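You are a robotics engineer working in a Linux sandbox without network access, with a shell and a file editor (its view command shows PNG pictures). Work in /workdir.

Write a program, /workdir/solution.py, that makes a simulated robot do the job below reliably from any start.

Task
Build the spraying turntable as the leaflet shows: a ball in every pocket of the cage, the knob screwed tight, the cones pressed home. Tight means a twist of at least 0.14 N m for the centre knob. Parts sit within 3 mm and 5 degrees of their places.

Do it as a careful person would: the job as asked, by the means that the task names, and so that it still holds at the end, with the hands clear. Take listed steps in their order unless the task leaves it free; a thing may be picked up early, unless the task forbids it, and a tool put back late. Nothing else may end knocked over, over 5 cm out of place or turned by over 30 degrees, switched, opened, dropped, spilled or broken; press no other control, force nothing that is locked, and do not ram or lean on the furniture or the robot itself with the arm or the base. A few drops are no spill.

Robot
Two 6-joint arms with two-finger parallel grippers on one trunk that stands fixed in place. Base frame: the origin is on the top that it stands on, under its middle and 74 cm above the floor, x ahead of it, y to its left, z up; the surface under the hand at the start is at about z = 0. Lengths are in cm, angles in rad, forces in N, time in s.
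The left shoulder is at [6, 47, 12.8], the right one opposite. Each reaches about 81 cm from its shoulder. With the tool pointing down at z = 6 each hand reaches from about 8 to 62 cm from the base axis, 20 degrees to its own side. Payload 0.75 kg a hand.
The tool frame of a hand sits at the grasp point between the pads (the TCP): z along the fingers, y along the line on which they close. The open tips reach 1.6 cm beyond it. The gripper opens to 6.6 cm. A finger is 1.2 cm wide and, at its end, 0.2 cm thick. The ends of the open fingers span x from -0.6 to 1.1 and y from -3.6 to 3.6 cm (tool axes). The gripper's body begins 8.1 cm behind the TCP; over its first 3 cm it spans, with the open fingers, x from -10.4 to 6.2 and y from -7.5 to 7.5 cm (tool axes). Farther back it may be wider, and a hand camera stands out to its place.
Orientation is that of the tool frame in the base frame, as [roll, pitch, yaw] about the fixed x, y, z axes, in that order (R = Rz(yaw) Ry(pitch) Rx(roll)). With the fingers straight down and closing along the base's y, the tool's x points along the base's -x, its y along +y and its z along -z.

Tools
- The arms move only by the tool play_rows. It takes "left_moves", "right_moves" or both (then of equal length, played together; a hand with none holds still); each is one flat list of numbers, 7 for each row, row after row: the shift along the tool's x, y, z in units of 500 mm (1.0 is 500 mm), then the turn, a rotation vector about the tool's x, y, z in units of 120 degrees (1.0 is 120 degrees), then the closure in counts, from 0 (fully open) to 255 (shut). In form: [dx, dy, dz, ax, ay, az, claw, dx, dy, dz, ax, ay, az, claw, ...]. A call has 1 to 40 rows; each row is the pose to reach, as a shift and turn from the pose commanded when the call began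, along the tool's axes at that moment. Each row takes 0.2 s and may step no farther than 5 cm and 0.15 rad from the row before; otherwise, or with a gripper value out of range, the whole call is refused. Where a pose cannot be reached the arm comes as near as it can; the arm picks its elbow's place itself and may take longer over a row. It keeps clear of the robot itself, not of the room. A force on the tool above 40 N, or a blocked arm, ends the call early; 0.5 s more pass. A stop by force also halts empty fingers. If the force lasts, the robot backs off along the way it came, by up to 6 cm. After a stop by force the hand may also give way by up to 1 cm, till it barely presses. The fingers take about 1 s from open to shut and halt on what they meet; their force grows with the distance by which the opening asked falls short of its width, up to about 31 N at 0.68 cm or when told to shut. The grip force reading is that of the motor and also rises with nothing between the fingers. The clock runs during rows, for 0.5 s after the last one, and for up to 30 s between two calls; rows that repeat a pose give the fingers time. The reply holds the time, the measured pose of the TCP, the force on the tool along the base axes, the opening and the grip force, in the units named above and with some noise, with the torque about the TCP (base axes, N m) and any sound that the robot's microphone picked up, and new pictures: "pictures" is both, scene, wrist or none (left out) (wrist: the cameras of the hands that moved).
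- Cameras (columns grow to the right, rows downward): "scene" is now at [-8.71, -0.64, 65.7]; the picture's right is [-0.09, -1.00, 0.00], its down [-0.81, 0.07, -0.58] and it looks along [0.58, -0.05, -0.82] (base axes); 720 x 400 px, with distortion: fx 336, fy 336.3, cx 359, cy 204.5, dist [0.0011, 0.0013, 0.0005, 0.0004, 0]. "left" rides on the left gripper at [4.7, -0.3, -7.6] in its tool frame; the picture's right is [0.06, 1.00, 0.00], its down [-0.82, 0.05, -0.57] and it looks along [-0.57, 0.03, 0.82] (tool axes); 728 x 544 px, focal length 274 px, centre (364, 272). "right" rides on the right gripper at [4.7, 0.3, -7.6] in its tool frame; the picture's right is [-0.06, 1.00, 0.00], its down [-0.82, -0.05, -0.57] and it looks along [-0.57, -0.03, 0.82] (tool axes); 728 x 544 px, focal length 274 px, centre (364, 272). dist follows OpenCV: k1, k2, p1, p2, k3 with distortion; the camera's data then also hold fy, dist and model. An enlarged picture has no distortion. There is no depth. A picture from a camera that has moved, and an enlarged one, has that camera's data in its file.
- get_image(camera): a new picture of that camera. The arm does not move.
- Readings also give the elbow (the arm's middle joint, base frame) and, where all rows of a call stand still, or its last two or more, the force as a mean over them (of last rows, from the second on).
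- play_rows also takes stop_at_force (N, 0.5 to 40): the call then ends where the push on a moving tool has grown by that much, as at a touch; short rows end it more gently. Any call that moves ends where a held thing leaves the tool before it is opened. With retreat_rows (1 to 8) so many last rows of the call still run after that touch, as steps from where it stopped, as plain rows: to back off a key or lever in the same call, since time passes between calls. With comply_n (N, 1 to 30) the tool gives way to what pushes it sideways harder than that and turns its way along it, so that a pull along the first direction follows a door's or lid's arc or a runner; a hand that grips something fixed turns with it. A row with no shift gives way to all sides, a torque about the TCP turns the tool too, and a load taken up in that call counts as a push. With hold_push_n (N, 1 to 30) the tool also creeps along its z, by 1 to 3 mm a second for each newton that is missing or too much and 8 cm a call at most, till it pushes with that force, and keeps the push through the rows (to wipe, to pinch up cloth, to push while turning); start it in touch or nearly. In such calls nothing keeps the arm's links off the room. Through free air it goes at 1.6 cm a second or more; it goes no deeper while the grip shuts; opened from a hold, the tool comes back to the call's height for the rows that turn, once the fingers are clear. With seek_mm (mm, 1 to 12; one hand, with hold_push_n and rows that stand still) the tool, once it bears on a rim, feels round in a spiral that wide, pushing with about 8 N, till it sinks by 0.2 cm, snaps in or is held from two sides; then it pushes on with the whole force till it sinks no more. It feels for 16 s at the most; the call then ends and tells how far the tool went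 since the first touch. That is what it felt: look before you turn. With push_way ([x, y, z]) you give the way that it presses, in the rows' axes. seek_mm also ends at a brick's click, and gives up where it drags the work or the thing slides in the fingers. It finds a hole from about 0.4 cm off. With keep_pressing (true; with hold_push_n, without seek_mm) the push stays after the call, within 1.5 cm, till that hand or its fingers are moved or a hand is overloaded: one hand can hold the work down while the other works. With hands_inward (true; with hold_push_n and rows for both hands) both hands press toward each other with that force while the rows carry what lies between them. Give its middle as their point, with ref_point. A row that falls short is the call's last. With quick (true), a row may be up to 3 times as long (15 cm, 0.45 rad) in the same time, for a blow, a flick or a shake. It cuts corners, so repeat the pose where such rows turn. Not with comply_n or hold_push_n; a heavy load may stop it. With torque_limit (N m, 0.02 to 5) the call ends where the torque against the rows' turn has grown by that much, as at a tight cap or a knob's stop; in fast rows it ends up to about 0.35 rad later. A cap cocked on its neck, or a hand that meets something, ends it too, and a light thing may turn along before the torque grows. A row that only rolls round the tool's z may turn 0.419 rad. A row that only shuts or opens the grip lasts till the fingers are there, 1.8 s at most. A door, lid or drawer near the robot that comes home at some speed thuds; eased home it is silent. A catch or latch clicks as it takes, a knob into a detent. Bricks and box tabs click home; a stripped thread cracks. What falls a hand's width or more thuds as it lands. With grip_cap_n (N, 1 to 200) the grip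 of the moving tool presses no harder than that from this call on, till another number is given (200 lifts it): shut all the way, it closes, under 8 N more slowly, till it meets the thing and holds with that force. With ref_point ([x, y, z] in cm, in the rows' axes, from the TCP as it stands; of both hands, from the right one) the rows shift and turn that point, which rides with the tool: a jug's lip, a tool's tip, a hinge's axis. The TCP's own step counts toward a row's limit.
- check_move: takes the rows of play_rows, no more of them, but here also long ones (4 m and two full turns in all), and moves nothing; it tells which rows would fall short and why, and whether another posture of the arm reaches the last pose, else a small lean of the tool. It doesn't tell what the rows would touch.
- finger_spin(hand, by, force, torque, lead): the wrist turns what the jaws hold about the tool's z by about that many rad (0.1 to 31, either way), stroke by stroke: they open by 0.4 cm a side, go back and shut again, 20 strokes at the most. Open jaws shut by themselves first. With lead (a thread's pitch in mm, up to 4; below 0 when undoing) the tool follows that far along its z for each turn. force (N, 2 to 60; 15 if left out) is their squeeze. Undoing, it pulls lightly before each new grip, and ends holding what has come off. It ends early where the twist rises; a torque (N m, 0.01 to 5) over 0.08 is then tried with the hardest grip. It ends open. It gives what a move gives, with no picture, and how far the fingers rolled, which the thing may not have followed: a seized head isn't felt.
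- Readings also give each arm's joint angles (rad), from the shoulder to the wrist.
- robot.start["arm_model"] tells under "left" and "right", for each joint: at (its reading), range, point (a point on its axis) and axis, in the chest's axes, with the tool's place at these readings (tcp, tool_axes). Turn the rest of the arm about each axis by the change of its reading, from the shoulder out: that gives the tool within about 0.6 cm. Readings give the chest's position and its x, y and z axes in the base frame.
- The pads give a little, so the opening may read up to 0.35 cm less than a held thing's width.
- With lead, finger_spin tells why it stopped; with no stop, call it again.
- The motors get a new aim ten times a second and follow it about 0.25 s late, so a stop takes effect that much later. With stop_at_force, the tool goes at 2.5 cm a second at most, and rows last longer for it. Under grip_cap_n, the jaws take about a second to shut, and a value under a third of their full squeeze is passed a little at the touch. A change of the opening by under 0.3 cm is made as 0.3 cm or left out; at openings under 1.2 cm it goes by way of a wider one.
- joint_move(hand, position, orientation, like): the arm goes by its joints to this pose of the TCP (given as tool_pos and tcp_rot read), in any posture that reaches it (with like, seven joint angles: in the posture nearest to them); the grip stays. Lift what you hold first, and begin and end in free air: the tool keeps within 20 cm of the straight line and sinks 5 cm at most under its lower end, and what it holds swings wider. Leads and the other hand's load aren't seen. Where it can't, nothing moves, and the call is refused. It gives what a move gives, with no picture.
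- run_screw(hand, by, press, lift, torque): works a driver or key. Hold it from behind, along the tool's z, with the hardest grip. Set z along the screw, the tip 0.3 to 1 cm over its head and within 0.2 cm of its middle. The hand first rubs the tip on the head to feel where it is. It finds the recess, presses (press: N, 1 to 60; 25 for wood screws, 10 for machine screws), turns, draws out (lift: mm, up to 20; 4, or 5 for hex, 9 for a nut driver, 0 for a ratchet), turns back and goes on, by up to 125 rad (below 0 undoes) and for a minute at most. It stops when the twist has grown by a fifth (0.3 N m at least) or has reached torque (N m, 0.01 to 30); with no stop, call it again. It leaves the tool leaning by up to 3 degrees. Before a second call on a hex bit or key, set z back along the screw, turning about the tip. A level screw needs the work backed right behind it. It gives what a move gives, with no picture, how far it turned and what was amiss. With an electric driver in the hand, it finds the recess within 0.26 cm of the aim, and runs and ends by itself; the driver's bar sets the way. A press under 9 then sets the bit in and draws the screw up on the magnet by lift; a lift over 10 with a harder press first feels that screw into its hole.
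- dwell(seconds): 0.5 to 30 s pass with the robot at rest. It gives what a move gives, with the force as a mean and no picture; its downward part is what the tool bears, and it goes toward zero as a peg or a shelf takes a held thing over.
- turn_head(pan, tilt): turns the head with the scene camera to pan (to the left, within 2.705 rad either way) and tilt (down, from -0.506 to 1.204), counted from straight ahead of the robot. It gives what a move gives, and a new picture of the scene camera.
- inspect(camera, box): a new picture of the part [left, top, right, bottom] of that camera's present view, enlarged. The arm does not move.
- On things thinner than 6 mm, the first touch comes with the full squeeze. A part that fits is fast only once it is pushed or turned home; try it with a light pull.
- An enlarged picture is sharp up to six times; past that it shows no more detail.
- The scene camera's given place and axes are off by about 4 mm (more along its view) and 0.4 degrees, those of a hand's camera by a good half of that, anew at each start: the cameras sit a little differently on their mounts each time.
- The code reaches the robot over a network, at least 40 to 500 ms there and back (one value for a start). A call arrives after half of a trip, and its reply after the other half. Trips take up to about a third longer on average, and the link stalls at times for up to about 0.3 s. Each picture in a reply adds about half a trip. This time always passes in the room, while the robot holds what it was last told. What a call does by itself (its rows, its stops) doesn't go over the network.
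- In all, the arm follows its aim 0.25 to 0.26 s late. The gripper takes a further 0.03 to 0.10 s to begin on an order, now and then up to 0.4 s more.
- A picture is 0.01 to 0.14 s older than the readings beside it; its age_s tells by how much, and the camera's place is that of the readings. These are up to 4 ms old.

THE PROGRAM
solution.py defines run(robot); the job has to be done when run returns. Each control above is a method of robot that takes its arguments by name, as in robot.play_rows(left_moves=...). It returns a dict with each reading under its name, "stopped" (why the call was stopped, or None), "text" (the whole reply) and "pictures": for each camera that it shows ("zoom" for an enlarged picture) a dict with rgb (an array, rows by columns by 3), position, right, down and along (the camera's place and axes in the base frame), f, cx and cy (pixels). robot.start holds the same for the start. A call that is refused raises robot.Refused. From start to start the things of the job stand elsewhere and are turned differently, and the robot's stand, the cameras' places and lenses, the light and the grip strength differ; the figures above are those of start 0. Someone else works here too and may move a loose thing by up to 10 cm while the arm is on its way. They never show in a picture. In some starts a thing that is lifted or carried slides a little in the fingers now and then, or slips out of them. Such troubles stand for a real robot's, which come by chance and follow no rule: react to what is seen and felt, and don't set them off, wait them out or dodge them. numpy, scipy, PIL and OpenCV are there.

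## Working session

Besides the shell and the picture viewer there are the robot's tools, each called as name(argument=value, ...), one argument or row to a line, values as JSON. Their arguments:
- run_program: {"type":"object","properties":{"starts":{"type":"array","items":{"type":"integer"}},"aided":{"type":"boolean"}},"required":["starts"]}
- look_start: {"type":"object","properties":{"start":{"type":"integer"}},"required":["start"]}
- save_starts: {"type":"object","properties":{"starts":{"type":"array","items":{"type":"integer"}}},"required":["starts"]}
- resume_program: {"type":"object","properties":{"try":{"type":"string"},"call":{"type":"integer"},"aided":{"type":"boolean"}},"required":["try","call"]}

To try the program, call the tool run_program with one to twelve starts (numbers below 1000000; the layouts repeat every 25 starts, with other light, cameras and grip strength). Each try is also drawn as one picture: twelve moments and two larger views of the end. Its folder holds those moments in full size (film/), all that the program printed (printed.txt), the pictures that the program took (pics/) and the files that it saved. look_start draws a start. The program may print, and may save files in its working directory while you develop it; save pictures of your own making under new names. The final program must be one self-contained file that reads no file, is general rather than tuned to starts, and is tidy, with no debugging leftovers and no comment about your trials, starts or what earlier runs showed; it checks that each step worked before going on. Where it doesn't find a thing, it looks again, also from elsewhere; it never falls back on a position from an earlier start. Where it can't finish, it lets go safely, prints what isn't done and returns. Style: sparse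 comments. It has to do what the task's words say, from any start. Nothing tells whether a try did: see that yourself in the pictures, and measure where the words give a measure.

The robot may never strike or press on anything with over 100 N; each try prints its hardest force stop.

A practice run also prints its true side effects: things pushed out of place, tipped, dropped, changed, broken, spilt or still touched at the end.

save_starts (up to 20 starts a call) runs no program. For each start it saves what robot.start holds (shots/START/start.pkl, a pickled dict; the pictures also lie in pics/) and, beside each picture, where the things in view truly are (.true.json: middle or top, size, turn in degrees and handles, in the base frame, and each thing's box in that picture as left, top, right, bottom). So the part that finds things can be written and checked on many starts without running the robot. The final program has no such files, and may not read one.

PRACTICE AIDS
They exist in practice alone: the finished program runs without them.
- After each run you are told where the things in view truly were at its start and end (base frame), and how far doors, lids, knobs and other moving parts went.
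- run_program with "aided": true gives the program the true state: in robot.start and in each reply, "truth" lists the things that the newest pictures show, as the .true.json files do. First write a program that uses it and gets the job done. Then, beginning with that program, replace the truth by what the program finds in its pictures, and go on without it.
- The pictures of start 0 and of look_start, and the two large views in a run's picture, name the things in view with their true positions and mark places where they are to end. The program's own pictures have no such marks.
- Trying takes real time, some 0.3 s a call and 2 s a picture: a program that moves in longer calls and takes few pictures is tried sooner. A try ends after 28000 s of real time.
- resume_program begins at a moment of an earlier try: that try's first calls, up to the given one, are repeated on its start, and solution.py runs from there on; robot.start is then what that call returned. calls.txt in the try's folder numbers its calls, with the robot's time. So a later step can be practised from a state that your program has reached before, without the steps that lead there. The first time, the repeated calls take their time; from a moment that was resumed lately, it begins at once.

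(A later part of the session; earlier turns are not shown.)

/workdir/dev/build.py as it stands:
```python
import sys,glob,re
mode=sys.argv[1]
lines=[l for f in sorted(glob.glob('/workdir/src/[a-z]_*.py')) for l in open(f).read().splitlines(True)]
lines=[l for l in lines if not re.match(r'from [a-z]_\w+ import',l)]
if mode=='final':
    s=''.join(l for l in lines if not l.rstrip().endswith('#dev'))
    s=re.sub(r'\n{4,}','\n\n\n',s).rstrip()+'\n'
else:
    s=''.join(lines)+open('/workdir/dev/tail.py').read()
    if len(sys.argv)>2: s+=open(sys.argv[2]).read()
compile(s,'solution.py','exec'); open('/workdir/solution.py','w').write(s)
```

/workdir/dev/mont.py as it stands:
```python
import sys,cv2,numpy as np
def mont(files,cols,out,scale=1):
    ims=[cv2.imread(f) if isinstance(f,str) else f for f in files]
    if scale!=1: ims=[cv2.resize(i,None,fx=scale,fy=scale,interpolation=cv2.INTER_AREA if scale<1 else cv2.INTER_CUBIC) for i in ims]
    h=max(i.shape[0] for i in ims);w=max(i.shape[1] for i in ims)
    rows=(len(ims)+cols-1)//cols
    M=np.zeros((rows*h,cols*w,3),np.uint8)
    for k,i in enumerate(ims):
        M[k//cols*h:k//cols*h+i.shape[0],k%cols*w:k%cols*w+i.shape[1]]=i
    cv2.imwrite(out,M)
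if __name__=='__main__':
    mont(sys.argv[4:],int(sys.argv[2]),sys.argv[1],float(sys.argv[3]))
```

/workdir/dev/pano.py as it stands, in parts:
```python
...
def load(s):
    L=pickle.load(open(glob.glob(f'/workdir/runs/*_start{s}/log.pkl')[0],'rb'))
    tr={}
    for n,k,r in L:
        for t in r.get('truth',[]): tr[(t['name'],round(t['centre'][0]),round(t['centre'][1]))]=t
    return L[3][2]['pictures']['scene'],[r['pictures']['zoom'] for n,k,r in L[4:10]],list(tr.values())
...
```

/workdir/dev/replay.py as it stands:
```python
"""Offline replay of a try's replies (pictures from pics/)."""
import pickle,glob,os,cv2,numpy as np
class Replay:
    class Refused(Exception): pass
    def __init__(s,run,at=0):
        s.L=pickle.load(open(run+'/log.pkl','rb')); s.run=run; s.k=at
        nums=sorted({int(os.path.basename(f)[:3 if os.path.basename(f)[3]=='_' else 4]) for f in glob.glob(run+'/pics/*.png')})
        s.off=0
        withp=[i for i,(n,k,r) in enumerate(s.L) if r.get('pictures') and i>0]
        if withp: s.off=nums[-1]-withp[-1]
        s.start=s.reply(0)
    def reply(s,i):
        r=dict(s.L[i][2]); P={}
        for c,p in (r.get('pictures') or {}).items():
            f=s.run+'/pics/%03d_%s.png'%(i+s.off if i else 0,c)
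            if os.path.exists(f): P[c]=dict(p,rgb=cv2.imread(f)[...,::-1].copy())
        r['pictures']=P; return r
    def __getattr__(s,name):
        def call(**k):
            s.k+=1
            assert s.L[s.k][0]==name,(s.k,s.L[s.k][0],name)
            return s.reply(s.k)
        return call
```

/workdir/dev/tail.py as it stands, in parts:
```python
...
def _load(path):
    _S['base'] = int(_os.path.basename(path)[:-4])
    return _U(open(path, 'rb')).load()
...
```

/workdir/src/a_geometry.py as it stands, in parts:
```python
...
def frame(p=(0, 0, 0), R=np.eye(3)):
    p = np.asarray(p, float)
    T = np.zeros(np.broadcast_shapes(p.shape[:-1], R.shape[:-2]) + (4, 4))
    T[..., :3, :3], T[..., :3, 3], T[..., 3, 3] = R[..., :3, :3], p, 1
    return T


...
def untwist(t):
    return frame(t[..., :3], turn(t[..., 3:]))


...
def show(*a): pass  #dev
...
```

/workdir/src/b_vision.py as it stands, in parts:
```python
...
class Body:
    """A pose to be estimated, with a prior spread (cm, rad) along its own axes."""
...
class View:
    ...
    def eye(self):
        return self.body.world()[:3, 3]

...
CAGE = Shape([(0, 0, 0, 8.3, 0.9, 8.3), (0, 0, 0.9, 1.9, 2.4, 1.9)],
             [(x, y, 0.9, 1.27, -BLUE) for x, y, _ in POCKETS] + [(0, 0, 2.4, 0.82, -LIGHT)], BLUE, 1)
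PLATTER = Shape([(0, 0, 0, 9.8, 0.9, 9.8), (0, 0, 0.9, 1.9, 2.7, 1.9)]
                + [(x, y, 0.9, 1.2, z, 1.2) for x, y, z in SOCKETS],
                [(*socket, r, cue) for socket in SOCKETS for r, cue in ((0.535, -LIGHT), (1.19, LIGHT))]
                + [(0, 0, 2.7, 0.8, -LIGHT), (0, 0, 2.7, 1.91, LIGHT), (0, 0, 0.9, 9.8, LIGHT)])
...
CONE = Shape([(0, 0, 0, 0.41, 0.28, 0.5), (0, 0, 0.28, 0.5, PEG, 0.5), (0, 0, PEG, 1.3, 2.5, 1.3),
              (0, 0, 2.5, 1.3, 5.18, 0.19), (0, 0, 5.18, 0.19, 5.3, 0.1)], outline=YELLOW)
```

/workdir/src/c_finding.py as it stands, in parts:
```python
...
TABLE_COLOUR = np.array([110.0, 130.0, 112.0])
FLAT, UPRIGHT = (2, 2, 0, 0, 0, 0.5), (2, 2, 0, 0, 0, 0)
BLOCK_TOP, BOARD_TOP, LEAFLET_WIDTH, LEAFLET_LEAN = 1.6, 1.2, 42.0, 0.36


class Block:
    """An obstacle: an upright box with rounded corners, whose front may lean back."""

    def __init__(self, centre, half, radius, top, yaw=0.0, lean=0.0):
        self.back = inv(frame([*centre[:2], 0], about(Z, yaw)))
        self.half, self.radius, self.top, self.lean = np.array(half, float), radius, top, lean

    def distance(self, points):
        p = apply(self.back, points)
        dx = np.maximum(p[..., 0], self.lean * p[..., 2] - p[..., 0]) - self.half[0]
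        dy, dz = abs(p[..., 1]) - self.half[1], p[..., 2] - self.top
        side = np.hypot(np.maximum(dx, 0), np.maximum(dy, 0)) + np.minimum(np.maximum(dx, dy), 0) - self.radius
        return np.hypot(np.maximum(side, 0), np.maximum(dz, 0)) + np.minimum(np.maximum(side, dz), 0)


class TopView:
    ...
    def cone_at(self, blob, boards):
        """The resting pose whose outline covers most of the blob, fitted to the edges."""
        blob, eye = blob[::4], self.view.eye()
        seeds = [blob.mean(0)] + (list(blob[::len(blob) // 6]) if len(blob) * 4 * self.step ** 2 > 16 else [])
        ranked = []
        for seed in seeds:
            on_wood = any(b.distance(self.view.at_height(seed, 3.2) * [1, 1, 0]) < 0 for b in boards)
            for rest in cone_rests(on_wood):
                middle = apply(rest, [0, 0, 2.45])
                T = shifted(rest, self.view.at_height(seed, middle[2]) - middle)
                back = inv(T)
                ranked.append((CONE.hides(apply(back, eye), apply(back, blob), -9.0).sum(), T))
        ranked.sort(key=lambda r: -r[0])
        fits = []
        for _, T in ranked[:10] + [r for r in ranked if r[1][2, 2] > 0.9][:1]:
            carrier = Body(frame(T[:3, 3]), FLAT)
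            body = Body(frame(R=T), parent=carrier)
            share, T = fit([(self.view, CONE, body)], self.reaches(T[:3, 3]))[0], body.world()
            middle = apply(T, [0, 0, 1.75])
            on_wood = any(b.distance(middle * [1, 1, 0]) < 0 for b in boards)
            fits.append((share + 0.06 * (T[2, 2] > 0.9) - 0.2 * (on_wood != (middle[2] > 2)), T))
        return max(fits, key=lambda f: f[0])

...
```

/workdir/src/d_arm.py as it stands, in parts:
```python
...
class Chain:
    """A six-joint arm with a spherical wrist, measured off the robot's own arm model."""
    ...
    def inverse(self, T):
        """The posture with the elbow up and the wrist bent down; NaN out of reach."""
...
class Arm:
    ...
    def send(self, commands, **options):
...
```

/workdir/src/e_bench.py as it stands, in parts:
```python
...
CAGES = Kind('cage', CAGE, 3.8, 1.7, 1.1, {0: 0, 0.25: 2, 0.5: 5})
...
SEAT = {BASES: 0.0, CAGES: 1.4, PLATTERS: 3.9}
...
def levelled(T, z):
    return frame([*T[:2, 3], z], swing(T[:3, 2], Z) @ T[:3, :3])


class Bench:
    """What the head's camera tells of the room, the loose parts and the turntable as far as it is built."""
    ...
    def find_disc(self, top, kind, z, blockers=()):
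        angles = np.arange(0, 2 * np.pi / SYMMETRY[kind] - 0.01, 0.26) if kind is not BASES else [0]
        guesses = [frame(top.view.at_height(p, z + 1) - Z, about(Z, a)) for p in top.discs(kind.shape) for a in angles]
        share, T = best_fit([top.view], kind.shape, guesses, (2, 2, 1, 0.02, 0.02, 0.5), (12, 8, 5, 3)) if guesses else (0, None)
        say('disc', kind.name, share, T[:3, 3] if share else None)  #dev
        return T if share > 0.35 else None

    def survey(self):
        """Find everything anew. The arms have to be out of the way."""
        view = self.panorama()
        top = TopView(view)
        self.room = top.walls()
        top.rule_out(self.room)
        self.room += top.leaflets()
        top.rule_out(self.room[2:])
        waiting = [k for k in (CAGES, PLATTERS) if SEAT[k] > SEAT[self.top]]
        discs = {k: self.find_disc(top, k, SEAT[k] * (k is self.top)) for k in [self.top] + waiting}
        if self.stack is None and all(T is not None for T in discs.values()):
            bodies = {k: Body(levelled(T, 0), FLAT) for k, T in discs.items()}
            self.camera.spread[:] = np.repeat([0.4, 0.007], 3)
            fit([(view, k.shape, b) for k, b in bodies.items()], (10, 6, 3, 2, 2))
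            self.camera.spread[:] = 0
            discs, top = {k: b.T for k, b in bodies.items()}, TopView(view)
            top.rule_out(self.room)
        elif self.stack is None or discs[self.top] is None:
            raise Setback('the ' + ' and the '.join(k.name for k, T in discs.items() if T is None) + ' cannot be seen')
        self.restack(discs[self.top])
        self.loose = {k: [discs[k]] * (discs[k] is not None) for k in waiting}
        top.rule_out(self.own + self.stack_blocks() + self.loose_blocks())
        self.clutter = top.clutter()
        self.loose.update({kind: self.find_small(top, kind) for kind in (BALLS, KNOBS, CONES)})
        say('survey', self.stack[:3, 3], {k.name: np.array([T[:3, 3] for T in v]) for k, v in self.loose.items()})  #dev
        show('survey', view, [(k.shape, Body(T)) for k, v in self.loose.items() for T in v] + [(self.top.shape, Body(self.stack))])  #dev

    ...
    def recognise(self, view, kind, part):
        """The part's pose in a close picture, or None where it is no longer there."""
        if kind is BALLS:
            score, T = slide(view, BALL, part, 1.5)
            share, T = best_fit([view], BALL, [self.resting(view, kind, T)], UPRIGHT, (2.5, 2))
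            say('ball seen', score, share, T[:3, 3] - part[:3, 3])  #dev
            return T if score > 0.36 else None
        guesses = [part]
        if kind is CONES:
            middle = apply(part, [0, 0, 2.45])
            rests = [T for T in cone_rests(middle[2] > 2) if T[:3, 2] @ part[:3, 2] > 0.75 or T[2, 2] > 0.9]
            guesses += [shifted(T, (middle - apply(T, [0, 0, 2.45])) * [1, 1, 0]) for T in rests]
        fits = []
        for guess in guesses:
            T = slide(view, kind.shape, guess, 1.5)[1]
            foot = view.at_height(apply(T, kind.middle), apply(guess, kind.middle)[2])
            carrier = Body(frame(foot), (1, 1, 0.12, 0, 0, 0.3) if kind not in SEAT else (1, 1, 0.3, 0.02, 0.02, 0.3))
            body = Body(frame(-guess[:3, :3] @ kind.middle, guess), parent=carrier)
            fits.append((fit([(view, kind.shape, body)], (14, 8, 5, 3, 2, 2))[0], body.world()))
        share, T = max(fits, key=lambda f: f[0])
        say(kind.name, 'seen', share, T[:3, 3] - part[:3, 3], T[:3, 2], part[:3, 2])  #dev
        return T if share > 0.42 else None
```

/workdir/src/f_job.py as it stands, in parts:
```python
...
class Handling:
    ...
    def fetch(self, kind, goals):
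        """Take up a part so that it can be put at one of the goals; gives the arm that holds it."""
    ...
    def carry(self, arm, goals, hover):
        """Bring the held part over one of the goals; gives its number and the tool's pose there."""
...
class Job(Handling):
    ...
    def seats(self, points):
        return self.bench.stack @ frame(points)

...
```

```bash
cd /workdir && python3 - <<'EOF'
import re
def sub(f,a,b,n=1):
    s=open(f).read(); assert s.count(a)>=1,(f,a); open(f,'w').write(s.replace(a,b))
sub('src/c_finding.py',"""FLAT, UPRIGHT = (2, 2, 0, 0, 0, 0.5), (2, 2, 0, 0, 0, 0)
""","""UPRIGHT = (2, 2, 0, 0, 0, 0)
""")
sub('src/c_finding.py',"""class Block:""","""def resting_spread(shape, T=np.eye(4), height=0.0, tilt=0.0):
    \"\"\"How a part on the table may differ from its guessed pose; a turn of a round one does not show.\"\"\"
    return 2, 2, height, tilt, tilt, 0.4 * (shape in (CAGE, PLATTER) or T[2, 2] < 0.9)


class Block:""")
sub('src/c_finding.py',"Body(frame(T[:3, 3]), FLAT)","Body(frame(T[:3, 3]), resting_spread(CONE, T))")
sub('src/e_bench.py',"guesses, (2, 2, 1, 0.02, 0.02, 0.5), (12, 8, 5, 3)) if guesses else (0, None)","guesses, resting_spread(kind.shape, height=1, tilt=0.02), (12, 8, 5, 3)) if guesses else (0, None)")
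sub('src/e_bench.py',"Body(levelled(T, 0), FLAT)","Body(levelled(T, 0), resting_spread(k.shape))")
sub('src/e_bench.py',"(1, 1, 0.12, 0, 0, 0.3) if kind not in SEAT else (1, 1, 0.3, 0.02, 0.02, 0.3))","resting_spread(kind.shape, guess, *((0.3, 0.02) if kind in SEAT else (0.12, 0))))")
EOF
cat > /tmp/t.py <<'EOF'
import sys,time; sys.path[:0]=['/workdir/src','/workdir/dev']
import a_geometry
a_geometry.say=lambda *a: print(*a)
from e_bench import *
from replay import Replay
np.set_printoptions(suppress=True,precision=2,linewidth=200)
r=Replay('/workdir/runs/010_start3',2)
b=Bench(r); t=time.time(); b.survey(); print(time.time()-t)
EOF
python3 /tmp/t.py && python3 dev/build.py dev
```

```text
disc base 0.8683602771362586 [31.99 -1.3   0.92]
disc cage 0.9533678756476683 [27.52 22.47  0.75]
disc platter 0.8983050847457628 [ 22.81 -30.54   0.98]
survey [31.96 -1.06  0.  ] {'cage': array([[27.45, 22.7 , -0.  ]]), 'platter': array([[ 22.74, -30.3 ,  -0.  ]]), 'ball': array([[49.08,  2.72,  1.25],
       [46.98, 28.13,  2.35],
       [45.39, 13.4 ,  2.35],
       [53.95, 25.25,  1.25],
       [63.02, 30.4 ,  1.25],
       [33.03, 37.63,  1.25],
       [50.95, 37.86,  1.25],
       [43.39, 38.01,  1.25]]), 'knob': array([[ 46.03, -12.39,   0.  ]]), 'cone': array([[ 41.39, -29.63,   2.16],
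       [ 65.1 , -29.85,   2.15],
       [ 54.4 , -28.82,   1.3 ],
       [ 42.86, -21.28,   1.3 ]])}
2.703305244445801
```

run_program(
  starts=[3],
  aided=true,
)

```text
start 3: the program ran to its end; ended at 108 s after 66 calls; force stops 0; side effects: tt cage is still touched; picture: runs/011_start3/film.png
truly, at the start (base frame, cm): ball cage middle [27.5, 22.7, 1.2], turned 68.0 degrees; turntable platter middle [22.8, -30.2, 1.4], turned -95.0 degrees; steel ball middle [47.1, 28.1, 2.2], turned 157.0 degrees; steel ball middle [53.9, 25.1, 1.3], turned -22.0 degrees; steel ball middle [33.1, 37.5, 1.3], turned 42.0 degrees; steel ball middle [45.4, 13.4, 2.5], turned -149.0 degrees; steel ball middle [43.4, 37.8, 1.3], turned -36.0 degrees; steel ball middle [50.9, 37.7, 1.3], turned 59.0 degrees; steel ball middle [63.0, 30.2, 1.3], turned 140.0 degrees; steel ball middle [49.1, 2.7, 1.3], turned 34.0 degrees; centre knob middle [46.1, -12.3, 0.9], turned -90.0 degrees; paint cone middle [41.6, -23.5, 1.3], turned -120.0 degrees; paint cone middle [40.0, -31.5, 1.3], turned -145.0 degrees; paint cone middle [55.3, -26.2, 1.3], turned 72.0 degrees; paint cone middle [65.1, -32.2, 1.1], turned -91.0 degrees; turntable base middle [32.0, -1.0, 3.8], turned -90.0 degrees
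truly, at the end (base frame, cm): ball cage middle [32.0, -1.4, 7.8], turned 105.0 degrees; turntable platter middle [22.8, -30.2, 1.4], turned -95.0 degrees; steel ball middle [33.1, 37.5, 1.3], turned 42.0 degrees; steel ball middle [45.4, 13.4, 2.5], turned -149.0 degrees; steel ball middle [63.0, 30.2, 1.3], turned 140.0 degrees; steel ball middle [49.1, 2.7, 1.3], turned 34.0 degrees; centre knob middle [46.1, -12.3, 0.9], turned -90.0 degrees; paint cone middle [41.6, -23.5, 1.3], turned -120.0 degrees; paint cone middle [40.0, -31.5, 1.3], turned -145.0 degrees; paint cone middle [55.3, -26.2, 1.3], turned 72.0 degrees; paint cone middle [65.1, -32.2, 1.1], turned -91.0 degrees; turntable base middle [32.0, -1.0, 3.8], turned -90.0 degrees; ball board middle [45.3, 21.0, 0.6], turned -86.0 degrees; cone block middle [48.0, -26.0, 0.8], turned -90.0 degrees; turntable leaflet middle [63.9, -1.0, 13.3], turned -90.0 degrees
Traceback (most recent call last):
  File "solution.py", line 1357, in run
    else: _run(robot)
          ~~~~^^^^^^^
  File "solution.py", line 1310, in run
    job.fit_disc(CAGES)
    ~~~~~~~~~~~~^^^^^^^
  File "solution.py", line 1286, in fit_disc
    raise Setback(f'the {kind.name} does not slide down the post')
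<run_path>.Setback: the cage does not slide down the post
```

```bash
cd /workdir && cut -c1-260 runs/011_start3/log.txt | grep -v "^.* route" | head -90; ls runs/011_start3/seen
```

```text
9 disc base 0.86 [31.99 -1.3 0.92]
9 disc cage 0.95 [27.52 22.47 0.76]
9 disc platter 0.88 [ 22.79 -30.53 1.01]
9 survey [31.93 -1.06 0. ] {'cage': array([[27.43, 22.7 , -0. ]]), 'platter': array([[ 22.72, -30.29, -0. ]]), 'ball': array([[49.08, 2.72, 1.25], [46.86, 28.11, 2.35], [45.39, 13.4 , 2.35], [53.95, 25.16, 1.25], [63.04, 30.32, 1.25], [33.03, 37.63, 1.25], [50
10 arrive left [-1.18 5.39 -2.88 -2.72 -5.59 3.11] [ 1. 1. 1. -0.92 -1. -1. ] [ 0. 25. 9. 42. 30. 0. 3. 13. 3. 2. 3. 3.]
12 calibrate left 0.97 0.08 [-1.39 -0.87 5.5 -3.77 -3.69 -0.42] [0.96 1.02 1.02]
12 learn left [0.01] [ 33.77 -7.25 3.23 -69.27 -25.63 21.53] [ 0.01 -0. 0.03]
13 arrive left [ 2.68 -1.42 4.37 1.69 0.42 8.33] [ 1. 1. 1. -1. -1. 1.] [ 0. 20.79 11.01 41.23 27.51 0. 2.71 13.57 2.47 2.63 4.28 2.22]
14 calibrate left 0.95 0.02 [ 1.67 2.99 -1.31 0.35 0.52 0.73] [0.96 1.02 1.02]
14 learn left [0.02 0.03] [ 26.34 3.83 5.81 -76.6 -32.83 11.73] [0.08 0. 0.02]
15 arrive left [ 0.11 -5.59 4.9 -4.52 -1.57 5.12] [-0.82 1. 1. 1. -1. -1. ] [ 0. 21.25 8.28 40.42 27.51 0. 3.24 13.4 2.85 2.29 4.19 3.89]
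16 calibrate left 0.96 0.01 [ 2.34 0.16 -0.7 -0.35 0.04 0.08] [0.96 1.02 1.02]
16 learn left [0.09 0.15 0.12] [ 23.33 4.31 3.19 -75.07 -33.19 8.46] [ 0.21 -0.03 -0.12]
17 arrive left [-4.61 21.33 16.3 -3.24 -9.76 -0.44] [ 1. -1. 1. -1. -1. -1.] [ 0. 22.7 5.93 38.44 27.54 -0. 3.23 12.89 3.07 1.62 4.45 3.03]
18 calibrate left 0.96 0.00 [ 0.24 0.71 0.76 -0.07 -0.04 0.01] [0.96 1.02 1.02]
18 learn left [0.47 0.21 1.03 1.01] [ 24.24 6.71 3.33 -74.12 -33.5 9.15] [ 0.23 -0.01 -0.14]
19 arrive left [ 3.41 -14.8 -5.69 2.75 1.54 6.02] [-0.73 1. 1. -0.93 -1. -1. ] [ 0. 15.55 0.4 37.84 28.76 -0. 2.53 10.04 3.56 2.11 5.9 3.1 ]
20 calibrate left 0.96 0.00 [-0.07 -0.47 0.08 -0.05 0.02 -0.01] [0.96 1.02 1.02]
20 learn left [0.61 0.11 0.86 1.64 0.25] [ 24.21 6.49 2.84 -74.26 -33.59 9.24] [ 0.22 -0.03 -0.12]
21 arrive left [ 0.5 0.45 -1.92 2.54 0.08 -0.82] [ 1. 1. 1. -1. -1. 1.] [ 0. 18.46 0.8 38.87 29.4 -0. 2.19 8.71 2.98 1.76 5.74 2.34]
22 calibrate left 0.88 0.00 [-0.28 0.31 -0.2 0.04 0.07 -0.21] [0.96 1.02 1.02]
22 learn left [0.49 0.38 0.7 2.21 0.27 1.61] [ 24.07 6.67 2.07 -74.18 -32.7 9.71] [ 0.22 -0.02 -0.14]
23 arrive left [ 3.53 2.44 1.68 -6.76 2.84 11.56] [-0.58 1. 1. -1. -1. 1. ] [ 0. 18.4 1.12 38.13 29.4 -0. 2.25 8.75 2.87 1.5 5.74 2.25]
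24 calibrate left 0.96 0.00 [ 0.42 0.65 0.3 0.16 -0.09 0.02] [0.96 1.02 1.02]
24 learn left [0.7 0.61 0.94 1.73 0.53 2.04 1.94] [ 23.64 6.45 1.74 -74.19 -32.6 9.27] [ 0.23 -0.02 -0.12]
25 arrive left [-2.3 -1.75 -9.59 3.13 2.12 -0.31] [-1. -1. -1. 1. 1. 1.] [ 0. 17.94 0.53 39.47 28.27 -0. 2.01 8.85 2.82 2.14 5.4 3.41]
26 arrive right [-5.94 33.25 2.03 -0.35 -2.1 -7.89] [ 1. -1. 1. -1. -1. -1.] [ 0. 25. 9. 42. 30. 0. 3. 13. 3. 2. 3. 3.]
28 calibrate right 0.88 0.08 [ -1.18 5.61 -10.21 -3.98 -2.11 -1.08] [0.94 1.03 1.02]
28 learn right [0.01] [-19.15 -6.27 -1.65 71.01 -0.23 -18.87] [ 0.01 -0.01 -0. ]
29 arrive right [ 3.15 -3.74 4.44 -2.03 -8.19 -0.49] [-1. 1. 1. 1. -1. -1.] [ 0. 14.53 7.41 41.84 29.8 -0. 1.52 12. 3.29 2.08 3.52 4.97]
30 calibrate right 0.94 0.02 [-0.57 -0.24 -4.78 -1.66 0.39 2.23] [0.94 1.03 1.02]
30 learn right [0.28 0.03] [-30.05 5.99 -14.9 82.38 -13.08 12.39] [ 0.11 -0.06 0.01]
31 arrive right [ -2.83 23.51 -22.98 2.94 9.08 -6.27] [ 1. -1. 1. 1. -1. 1.] [ 0. 15.75 5.36 40.84 28.34 -0. 0.89 11.07 3.75 1.67 5.13 5.07]
32 calibrate right 0.97 0.02 [ 4.81 2.22 -3.53 -0.59 0.32 -0.07] [0.94 1.03 1.02]
32 learn right [0.31 0.06 0.07] [-24.52 5.28 -7.11 78.36 -26.75 13. ] [ 0.32 -0.06 -0.32]
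33 arrive right [-2.29 -2.33 -1.75 0.5 -4.56 -4.49] [-0.93 1. 1. 0.95 -1. 1. ] [ 0. 10.31 10.83 39.46 29.21 -0. 0.41 10.2 2.68 2.1 3.64 4.03]
34 calibrate right 0.86 0.01 [ 2.13 1.31 0.29 0.14 -0.12 -0.19] [0.94 1.03 1.02]
34 learn right [2.14 0.98 0.68 3.16] [-23.75 4.81 -1.35 78.43 -32.58 11.72] [ 0.37 -0.04 -0.27]
35 arrive right [-5.78 -5.79 7.68 -2.55 -1.42 -6.63] [-1. 1. 1. 1. -1. -1.] [ 0. 10.93 11.02 39.33 27.27 -0. 0.72 9.75 2.48 2.16 4.19 3.38]
36 calibrate right 0.90 0.00 [ 0.02 0.14 0.04 -0.01 0.17 -0.09] [0.94 1.03 1.02]
36 learn right [2.55 1.14 0.84 2.92 0.47] [-23.88 3.89 -1.4 78.07 -32.57 11.37] [ 0.37 -0.04 -0.27]
37 arrive right [-2.4 1.99 -0.78 3.02 5.61 -1.52] [ 1. 1. 1. -1. -1. 1.] [ 0. 11.83 8.94 38.22 27.21 -0. 1.46 8.92 2.81 1.81 4.36 4.21]
38 calibrate right 0.95 0.00 [-0.63 0.16 0.13 -0.01 0.07 0.03] [0.94 1.03 1.02]
38 learn right [2.2 1.06 0.83 3.56 0.55 0.4 ] [-23.55 3.72 -0.72 78.37 -32.65 11.66] [ 0.36 -0.03 -0.29]
39 arrive right [-3.08 -2.88 1.28 4.62 -5.93 -7.07] [ 1. 1. 1. 0.67 -1. 1. ] [ 0. 11.35 9.24 37.22 25.35 -0. 1.19 9.14 2.82 1.46 3.67 4.04]
40 calibrate right 0.90 0.00 [-0.45 0.94 0.45 0.12 0.09 0.04] [0.94 1.03 1.02]
40 learn right [3.44 1.08 1.08 4.31 0.65 0.3 3.18] [-23.09 3.69 -0.22 78.41 -33.11 12.09] [ 0.35 -0.03 -0.27]
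40 ===== cage clock 72.20 real 54.97
40 plan cage 0.75 left [27.43 22.7 -0. ] lean 0.00 False
41 arrive right [ 0.37 -5.63 -1.51 1.66 -2.17 5.54] [-1. -1. -1. 1. 1. 1.] [ 0. 11.67 9.2 35.96 23.34 0. 0.88 8.87 2.94 1.77 4.15 3.34]
42 arrive left [ 3.37 6.19 -7.21 -4.04 -1.57 4.85] [ 1. 1. 1. 1. -1. -1.] [ 0. 18.28 5.19 39.37 28.6 -0. 2.25 9.09 4.99 2.43 5.6 3.38]
43 cage seen 0.85 [0.01 0. 0. ] [0. 0. 1.] [0. 0. 1.]
45 settle [ 0.13 0. -0.47] [-0.32 5.4 -5.58 -0.03 7.27 -5.8 ]
46 grip 3.93 [0.01 0.01 2.85]
47 carry 0.00 0 [ 0. -0. -1.]
48 arrive left [-6.1 19.96 -6.2 -0.85 3.41 0.83] [ 1. -1. 1. 0.47 -1. 0.71] [ 0. 17.73 6.07 39.49 28.71 -0. 2.57 9.46 4.65 2.08 5.74 2.98]
50 aim [0. 0.75 0.45 0.69] hand [-0.77 -0.13 -0.12 0.05 0.17 0.01] stack [-0.23 0.12 0.1 0.02 0. 0. ] grip [ 0.36 0.61 -1.6 0.11 -0.34 0. ]
51 settle [-2.01 -0.84 8.02] [ 5.24 -15.83 2.02 -3.56 1.72 3.6 ]
52 settle [-1.49 -2.85 10.46] [ 5.76 -19.15 -0.2 -2.53 -4.76 3.63]
53 settle [-0.77 -0.86 9.28] [ 2.08 -12.41 -8.4 -0.58 8.78 3.11]
54 settle [ 0.43 -1.26 3.36] [ -0.86 -12.48 11.49 3.14 -15.59 -3.61]
55 settle [0.04 0.85 1.87] [-1.36 1.38 -8.75 1.27 11.91 -4.04]
56 settle [ 1.29 -0.96 -0.98] [-1.75 2.03 -0.41 1.41 -6.7 3.13]
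59 aim [0. 0.75 0.47 0.7 ] hand [-0.28 -0.27 0.57 -0. 0.19 -0. ] stack [-0. 0.01 0.11 0.03 -0. 0. ] grip [-0.06 0.01 -0.02 0.01 0.05 0.01]
59 settle [-0.02 1.41 -9.61] [ 0.46 2.87 26.78 -3.88 -21.21 0.21]
60 settle [-0.97 1.08 -1.5 ] [ 1.88 1.86 1.54 -3.24 4.7 -1.39]
61 settle [-0.53 -1.71 -1.13] [ 1.72 4.55 -4.54 1.7 -1.9 -2. ]
62 settle [ 0.66 -1.77 -1.64] [ 1.05 0.86 3.88 -1.28 -12.77 -0.61]
63 settle [-1.19 2.11 -1.03] [ 0.52 -1.51 6.13 -1.2 5.34 0.33]
64 settle [ 0.75 -1.25 -1.46] [ 0.04 -0.31 5.42 -0.25 -12.22 0.45]
66 down 4.20 [-0.08 0.32 -0.87]
66 Traceback (most recent call last): File "solution.py", line 1357, in run else: _run(robot) ~~~~^^^^^^^ File "solution.py", line 1310, in run job.fit_disc(CAGES) ~~~~~~~~~~~~^^^^^^^ File "solution.py", line 1286, in fit_disc raise Setback(f'the {kind.name} d
66 end real 86.50
009_1_survey.jpg
012_2_cal.jpg
014_3_cal.jpg
016_4_cal.jpg
018_5_cal.jpg
020_6_cal.jpg
022_7_cal.jpg
024_8_cal.jpg
028_9_cal.jpg
030_0_cal.jpg
032_1_cal.jpg
034_2_cal.jpg
036_3_cal.jpg
038_4_cal.jpg
040_5_cal.jpg
043_6_take.jpg
050_7_aim.jpg
050_8_aim.jpg
059_0_aim.jpg
059_9_aim.jpg
```

```bash
cd /workdir && python3 dev/mont.py m1.png 2 1 runs/011_start3/seen/043_6_take.jpg runs/011_start3/seen/059_9_aim.jpg runs/011_start3/seen/059_0_aim.jpg $(ls runs/011_start3/film/* | tail -1); ls runs/011_start3/film
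```

```text
00_0s.png
01_5s.png
02_18s.png
03_27s.png
04_42s.png
05_51s.png
06_70s.png
07_79s.png
08_91s.png
09_96s.png
10_108s.png
11_108s.png
```

View /workdir/m1.png

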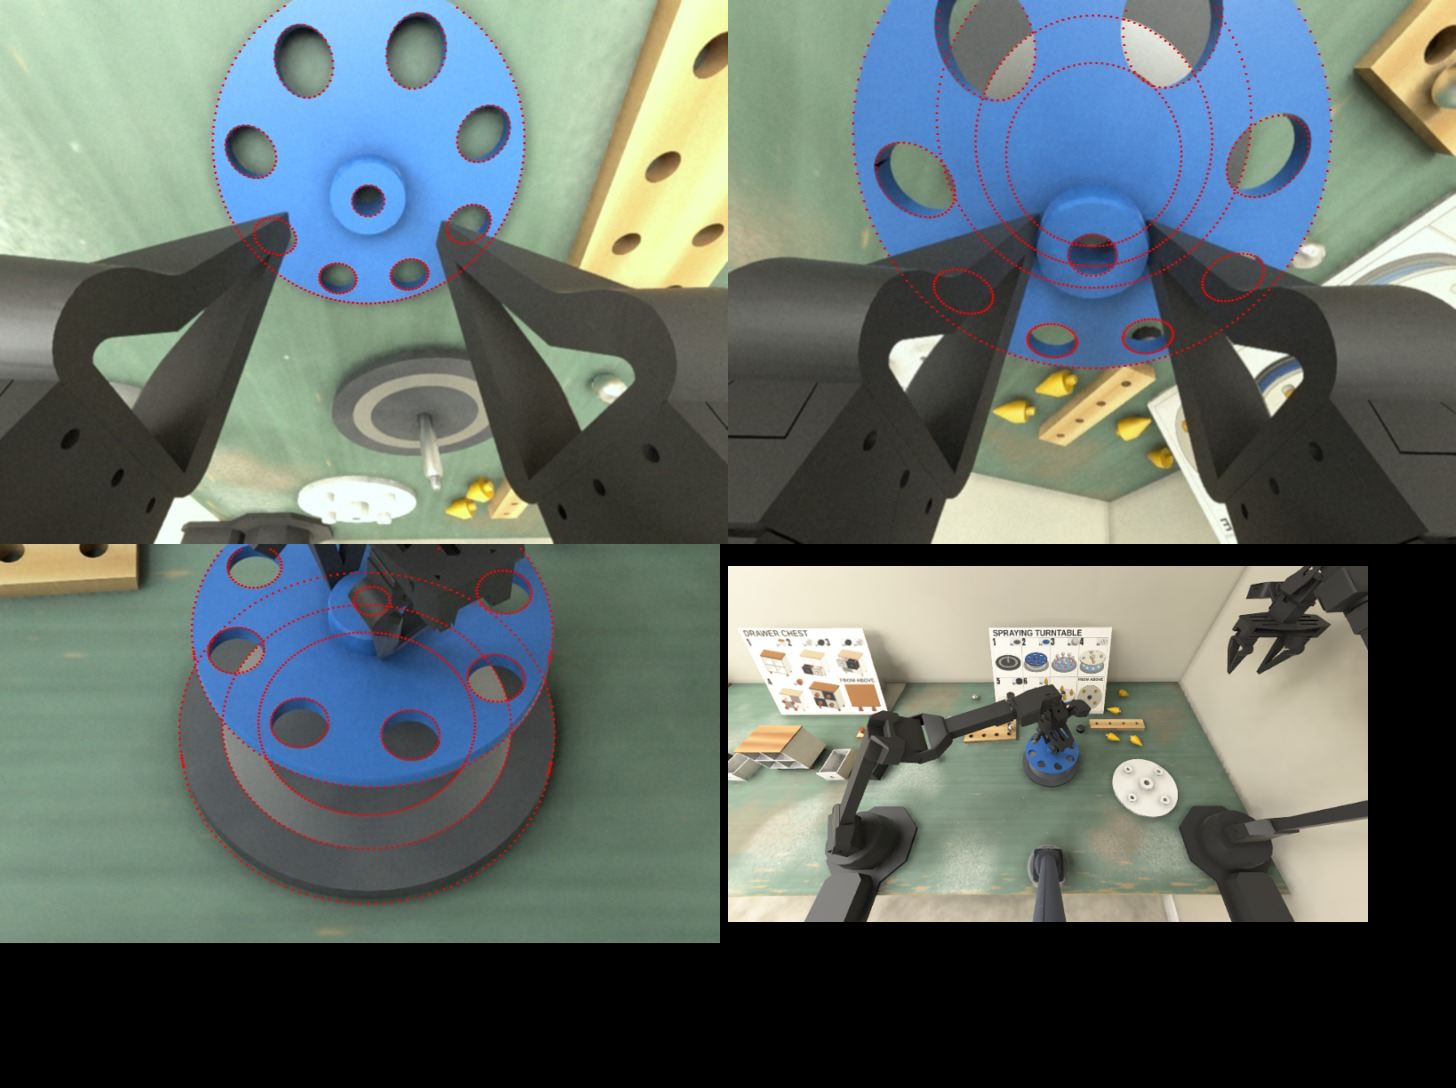

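```bash
cd /workdir && cat > dev/cmds.py <<'EOF'
"""Command and measured joints for each move of a try."""
import sys,pickle; sys.path[:0]=['/workdir/src','/workdir/dev']
from d_arm import *
np.set_printoptions(suppress=True,precision=1,linewidth=200,floatmode='fixed',formatter={'float':lambda x:'%6.1f'%x})
def moves(run,name):
    L=pickle.load(open(run+'/log.pkl','rb')); s=L[0][2]; ch=Chain(s,name); cmd=None; out=[]
    def rd(r): return ch.inverse(frame(r[name+'_tool_pos'],Rotation.from_euler('xyz',r[name+'_tcp_rot']).as_matrix()))
    for i,(n,k,r) in enumerate(L):
        if n=='joint_move' and k['hand']==name:
            cmd=frame(k['position'],Rotation.from_euler('xyz',k['orientation']).as_matrix()); out.append(dict(i=i,path=ch.inverse(cmd)[None],q=rd(r),r=r,k=k))
        elif n=='play_rows' and name+'_moves' in k and cmd is not None:
            R=np.reshape(k[name+'_moves'],(-1,7)); P=cmd@untwist(np.c_[R[:,:3]*50,R[:,3:6]*np.radians(120)]); cmd=P[-1]
            out.append(dict(i=i,path=ch.inverse(P),q=rd(r),r=r,k=k))
        elif out and r.get('pictures',{}).get(name) is not None and name+'_tool_pos' in r:
            out.append(dict(i=i,path=out[-1]['path'][-1:],q=rd(r),r=r,k=k))
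    return ch,out
if __name__=='__main__':
    ch,M=moves(sys.argv[1],sys.argv[2]); a,b=map(int,sys.argv[3:5])
    for p,m in zip(M,M[1:]):
        if a<=m['i']<=b: print(m['i'],'%2d'%len(m['path']),'dc',np.clip(1e3*(m['path'][-1]-p['path'][-1]),-999,999),'dq',np.clip(1e3*(m['q']-p['q']),-999,999),'lead',1e3*(m['path'][-1]-m['q']))
EOF
python3 dev/cmds.py runs/011_start3 left 41 66; python3 - <<'EOF'
import pickle
L=pickle.load(open('/workdir/runs/011_start3/log.pkl','rb'))
print(L[43][2].keys()); print(L[66][2]['text']); print([round(r.get('clock',0),1) for n,k,r in L[40:]])
EOF
```

```text
42 15 dc [ 939.4  153.4  659.8    7.6 -806.7 -769.4] dq [ 929.4  128.4  652.0   14.5 -792.0 -767.7] lead [   5.6    3.6   -4.9   -0.6   -6.8    1.5]
44  4 dc [   2.0   86.7   61.6   -0.8 -149.3   -0.8] dq [   4.1   93.5   54.5   -2.3 -145.9   -5.1] lead [   3.5   -3.2    2.2    1.0  -10.2    5.8]
45  3 dc [  -2.4   21.4   18.3    2.4  -43.9    9.3] dq [  -0.6   14.0   25.3    1.9  -52.4   11.1] lead [   1.7    4.2   -4.7    1.5   -1.7    4.0]
46  1 dc [  -0.0    0.0    0.0    0.0    0.0   -0.0] dq [   0.8    6.0   -0.2   -0.1   -1.7    0.6] lead [   0.9   -1.8   -4.6    1.6   -0.1    3.4]
47  5 dc [  -1.0  -91.1  -51.3   -2.6  122.5    7.4] dq [   4.0  -66.0  -42.0   -5.5  118.5   18.1] lead [  -4.1  -26.9  -13.9    4.5    3.9   -7.2]
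48  9 dc [ 237.6  679.2 -999.0   -0.8  591.3  881.0] dq [ 237.1  660.9 -999.0    2.2  597.2  870.8] lead [  -3.5   -8.6   -5.1    1.4   -2.1    2.9]
51  4 dc [  -7.0   35.7   11.2   -6.1  -12.2   -9.8] dq [  -9.2   37.5    7.3   -0.1  -12.2   -8.2] lead [  -1.4  -10.5   -1.2   -4.6   -2.0    1.4]
52  3 dc [   4.7  -18.9   -0.0   -0.2    6.9    5.0] dq [  -0.5    3.3    2.2   -1.0    6.5   -0.0] lead [   3.9  -32.8   -3.5   -3.8   -1.7    6.4]
53  3 dc [   3.7  -11.5   -1.7   -1.5   -9.3    2.8] dq [   3.7   -6.7    8.2   -2.0  -13.5    0.5] lead [   3.8  -37.5  -13.4   -3.3    2.6    8.8]
54  3 dc [   1.2   -7.4  -12.7   -0.3   16.3    1.9] dq [   2.9    0.1  -19.9   -3.7   24.4    6.7] lead [   2.1  -45.0   -6.2    0.0   -5.5    4.0]
55  2 dc [  -2.4   -7.5   16.2    5.3  -20.8   -7.3] dq [   0.5  -13.9   20.2    1.9  -27.5    0.4] lead [  -0.7  -38.6  -10.3    3.5    1.2   -3.8]
56  2 dc [  -2.5   10.6  -14.5    1.1   18.6   -3.1] dq [   0.4   -0.6   -8.3   -0.1   18.6   -7.2] lead [  -3.6  -27.4  -16.5    4.7    1.2    0.3]
57  2 dc [  -2.1    7.4   -3.6    1.0  -10.5    6.7] dq [  -3.1   -1.0   -7.8    5.0   -2.2   -0.1] lead [  -2.6  -19.1  -12.2    0.8   -7.1    7.1]
60  3 dc [   1.6    5.0   27.9   -5.3  -20.6    1.7] dq [  -0.7    2.0   18.7    0.0  -24.1    4.3] lead [  -0.3  -16.0   -3.0   -4.6   -3.6    4.5]
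61  2 dc [   3.4    1.5    0.9   -2.3   13.6   -3.4] dq [   0.2   -2.7    6.1   -4.9    6.6    0.6] lead [   3.0  -11.8   -8.2   -1.9    3.4    0.4]
62  2 dc [   1.8    2.9  -15.7    3.4    3.0   -2.8] dq [   0.7    3.7   -8.4    3.0   10.9   -1.4] lead [   4.1  -12.6  -15.4   -1.5   -4.5   -1.0]
63  2 dc [   0.9    0.5   12.1   -2.0  -20.4   -0.6] dq [   0.5    2.4   -2.2   -0.1  -18.1   -0.9] lead [   4.4  -14.4   -1.1   -3.4   -6.7   -0.6]
64  2 dc [   0.4  -11.5    1.1   -1.3   18.1    1.0] dq [   0.5   -1.2    0.7   -1.0   17.6   -0.1] lead [   4.3  -24.7   -0.7   -3.7   -6.2    0.6]
65  2 dc [   0.0   -1.4    4.8   -0.2  -20.2    1.2] dq [   2.2    0.3    4.1   -4.0  -16.5    0.8] lead [   2.1  -26.4    0.0    0.0   -9.9    1.0]
66  7 dc [  -3.9   16.9   70.3    5.4  -72.8   -0.8] dq [  -0.1   -8.0   65.9    3.1  -77.2    0.8] lead [  -1.7   -1.6    4.4    2.4   -5.4   -0.6]
dict_keys(['stopped', 'text', 'taken', 'truth', 'pictures'])
clock: 107.6
left_tool_pos: [32.11, -0.66, 9.58]
left_tcp_rot: [-3.062, 0.0, 2.112]
left_ft_force: [5.5, -9.8, 13.4]
left_moment: [0.37, 0.06, -0.04]
left_width: 3.93
left_grasp_force: 32.6
left_joint angles: [1.04, 0.726, 0.0, 0.902, 0.08, 1.511, 0.005]
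left_elbow: [18.29, 26.0, 31.29]
right_tool_pos: [36.02, -45.27, 34.2]
right_tcp_rot: [-3.059, -0.026, -3.133]
right_ft_force: [0.0, 1.1, -0.1]
right_moment: [-0.02, -0.02, 0.03]
right_width: 6.6
right_grasp_force: 0.1
right_joint angles: [0.11, -0.106, 0.0, 1.307, -0.086, 1.974, 0.068]
right_elbow: [8.7, -46.69, 43.31]
left joints allow a turn about the tool's z of: [2.967, -2.967]
chest position: [0.0, 0.01, 12.8]
chest axes: [[1.0, 0.0, 0.0001], [0.0, 1.0, 0.0], [-0.0001, 0.0, 1.0]]
head pan, tilt: [-0.002, 0.948]
[0, 79.0, 82.6, 0, 84.1, 85.3, 87.0, 88.5, 90.9, 0, 0, 92.6, 93.8, 95.0, 96.2, 97.2, 98.1, 99.2, 0, 0, 100.7, 101.7, 102.7, 103.6, 104.6, 105.6, 107.6]
```

```bash
cd /workdir && cat > dev/x1.py <<'EOF'
def _trial(robot):
    job=_load('/workdir/runs/011_start3/state/40.pkl'); seat=1.4*Z
    arm=job.fetch(CAGES,job.seats(seat[None])); job.carry(arm,job.seats(seat[None]),10)
    for _ in range(3): arm.send(arm.command[None])
    for j,step,n in ((4,2.5,9),(2,2.5,10),(1,4,12),(0,2,6)):
        for s in (1,-1):
            for _ in range(n): arm.send((arm.command+np.eye(6)[j]*s*step*1e-3)[None])
EOF
python3 dev/build.py dev dev/x1.py; sed -n 40,46p runs/011_start3/calls.txt
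```

```text
40 72.2 s get_image
41 79.0 s play_rows
42 82.6 s play_rows
43 82.6 s get_image
44 84.1 s play_rows
45 85.3 s play_rows
46 87.0 s play_rows
```

resume_program(
  try="runs/011_start3",
  call=40,
)

```text
start 3: the program ran to its end; ended at 152 s after 85 calls; force stops 0; side effects: tt cage is still touched; picture: runs/012_start3/film.png
truly, at the start (base frame, cm): ball cage middle [27.5, 22.7, 1.2], turned 68.0 degrees; turntable platter middle [22.8, -30.2, 1.4], turned -95.0 degrees; steel ball middle [47.1, 28.1, 2.2], turned 157.0 degrees; steel ball middle [53.9, 25.1, 1.3], turned -22.0 degrees; steel ball middle [33.1, 37.5, 1.3], turned 42.0 degrees; steel ball middle [45.4, 13.4, 2.5], turned -149.0 degrees; steel ball middle [43.4, 37.8, 1.3], turned -36.0 degrees; steel ball middle [50.9, 37.7, 1.3], turned 59.0 degrees; steel ball middle [63.0, 30.2, 1.3], turned 140.0 degrees; steel ball middle [49.1, 2.7, 1.3], turned 34.0 degrees; centre knob middle [46.1, -12.3, 0.9], turned -90.0 degrees; paint cone middle [41.6, -23.5, 1.3], turned -120.0 degrees; paint cone middle [40.0, -31.5, 1.3], turned -145.0 degrees; paint cone middle [55.3, -26.2, 1.3], turned 72.0 degrees; paint cone middle [65.1, -32.2, 1.1], turned -91.0 degrees; turntable base middle [32.0, -1.0, 3.8], turned -90.0 degrees
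truly, at the end (base frame, cm): ball cage middle [31.6, -1.1, 11.8], turned 0.0 degrees; turntable platter middle [22.8, -30.2, 1.4], turned -95.0 degrees; steel ball middle [45.4, 13.4, 2.5], turned -149.0 degrees; steel ball middle [63.0, 30.2, 1.3], turned 140.0 degrees; steel ball middle [49.1, 2.7, 1.3], turned 34.0 degrees; centre knob middle [46.1, -12.3, 0.9], turned -90.0 degrees; paint cone middle [41.6, -23.5, 1.3], turned -120.0 degrees; paint cone middle [40.0, -31.5, 1.3], turned -145.0 degrees; paint cone middle [55.3, -26.2, 1.3], turned 72.0 degrees; paint cone middle [65.1, -32.2, 1.1], turned -91.0 degrees; turntable base middle [32.0, -1.0, 3.8], turned -90.0 degrees; ball board middle [45.3, 21.0, 0.6], turned -86.0 degrees; turntable leaflet middle [63.9, -1.0, 13.3], turned -90.0 degrees; cone block middle [48.0, -26.0, 0.8], turned -90.0 degrees
```

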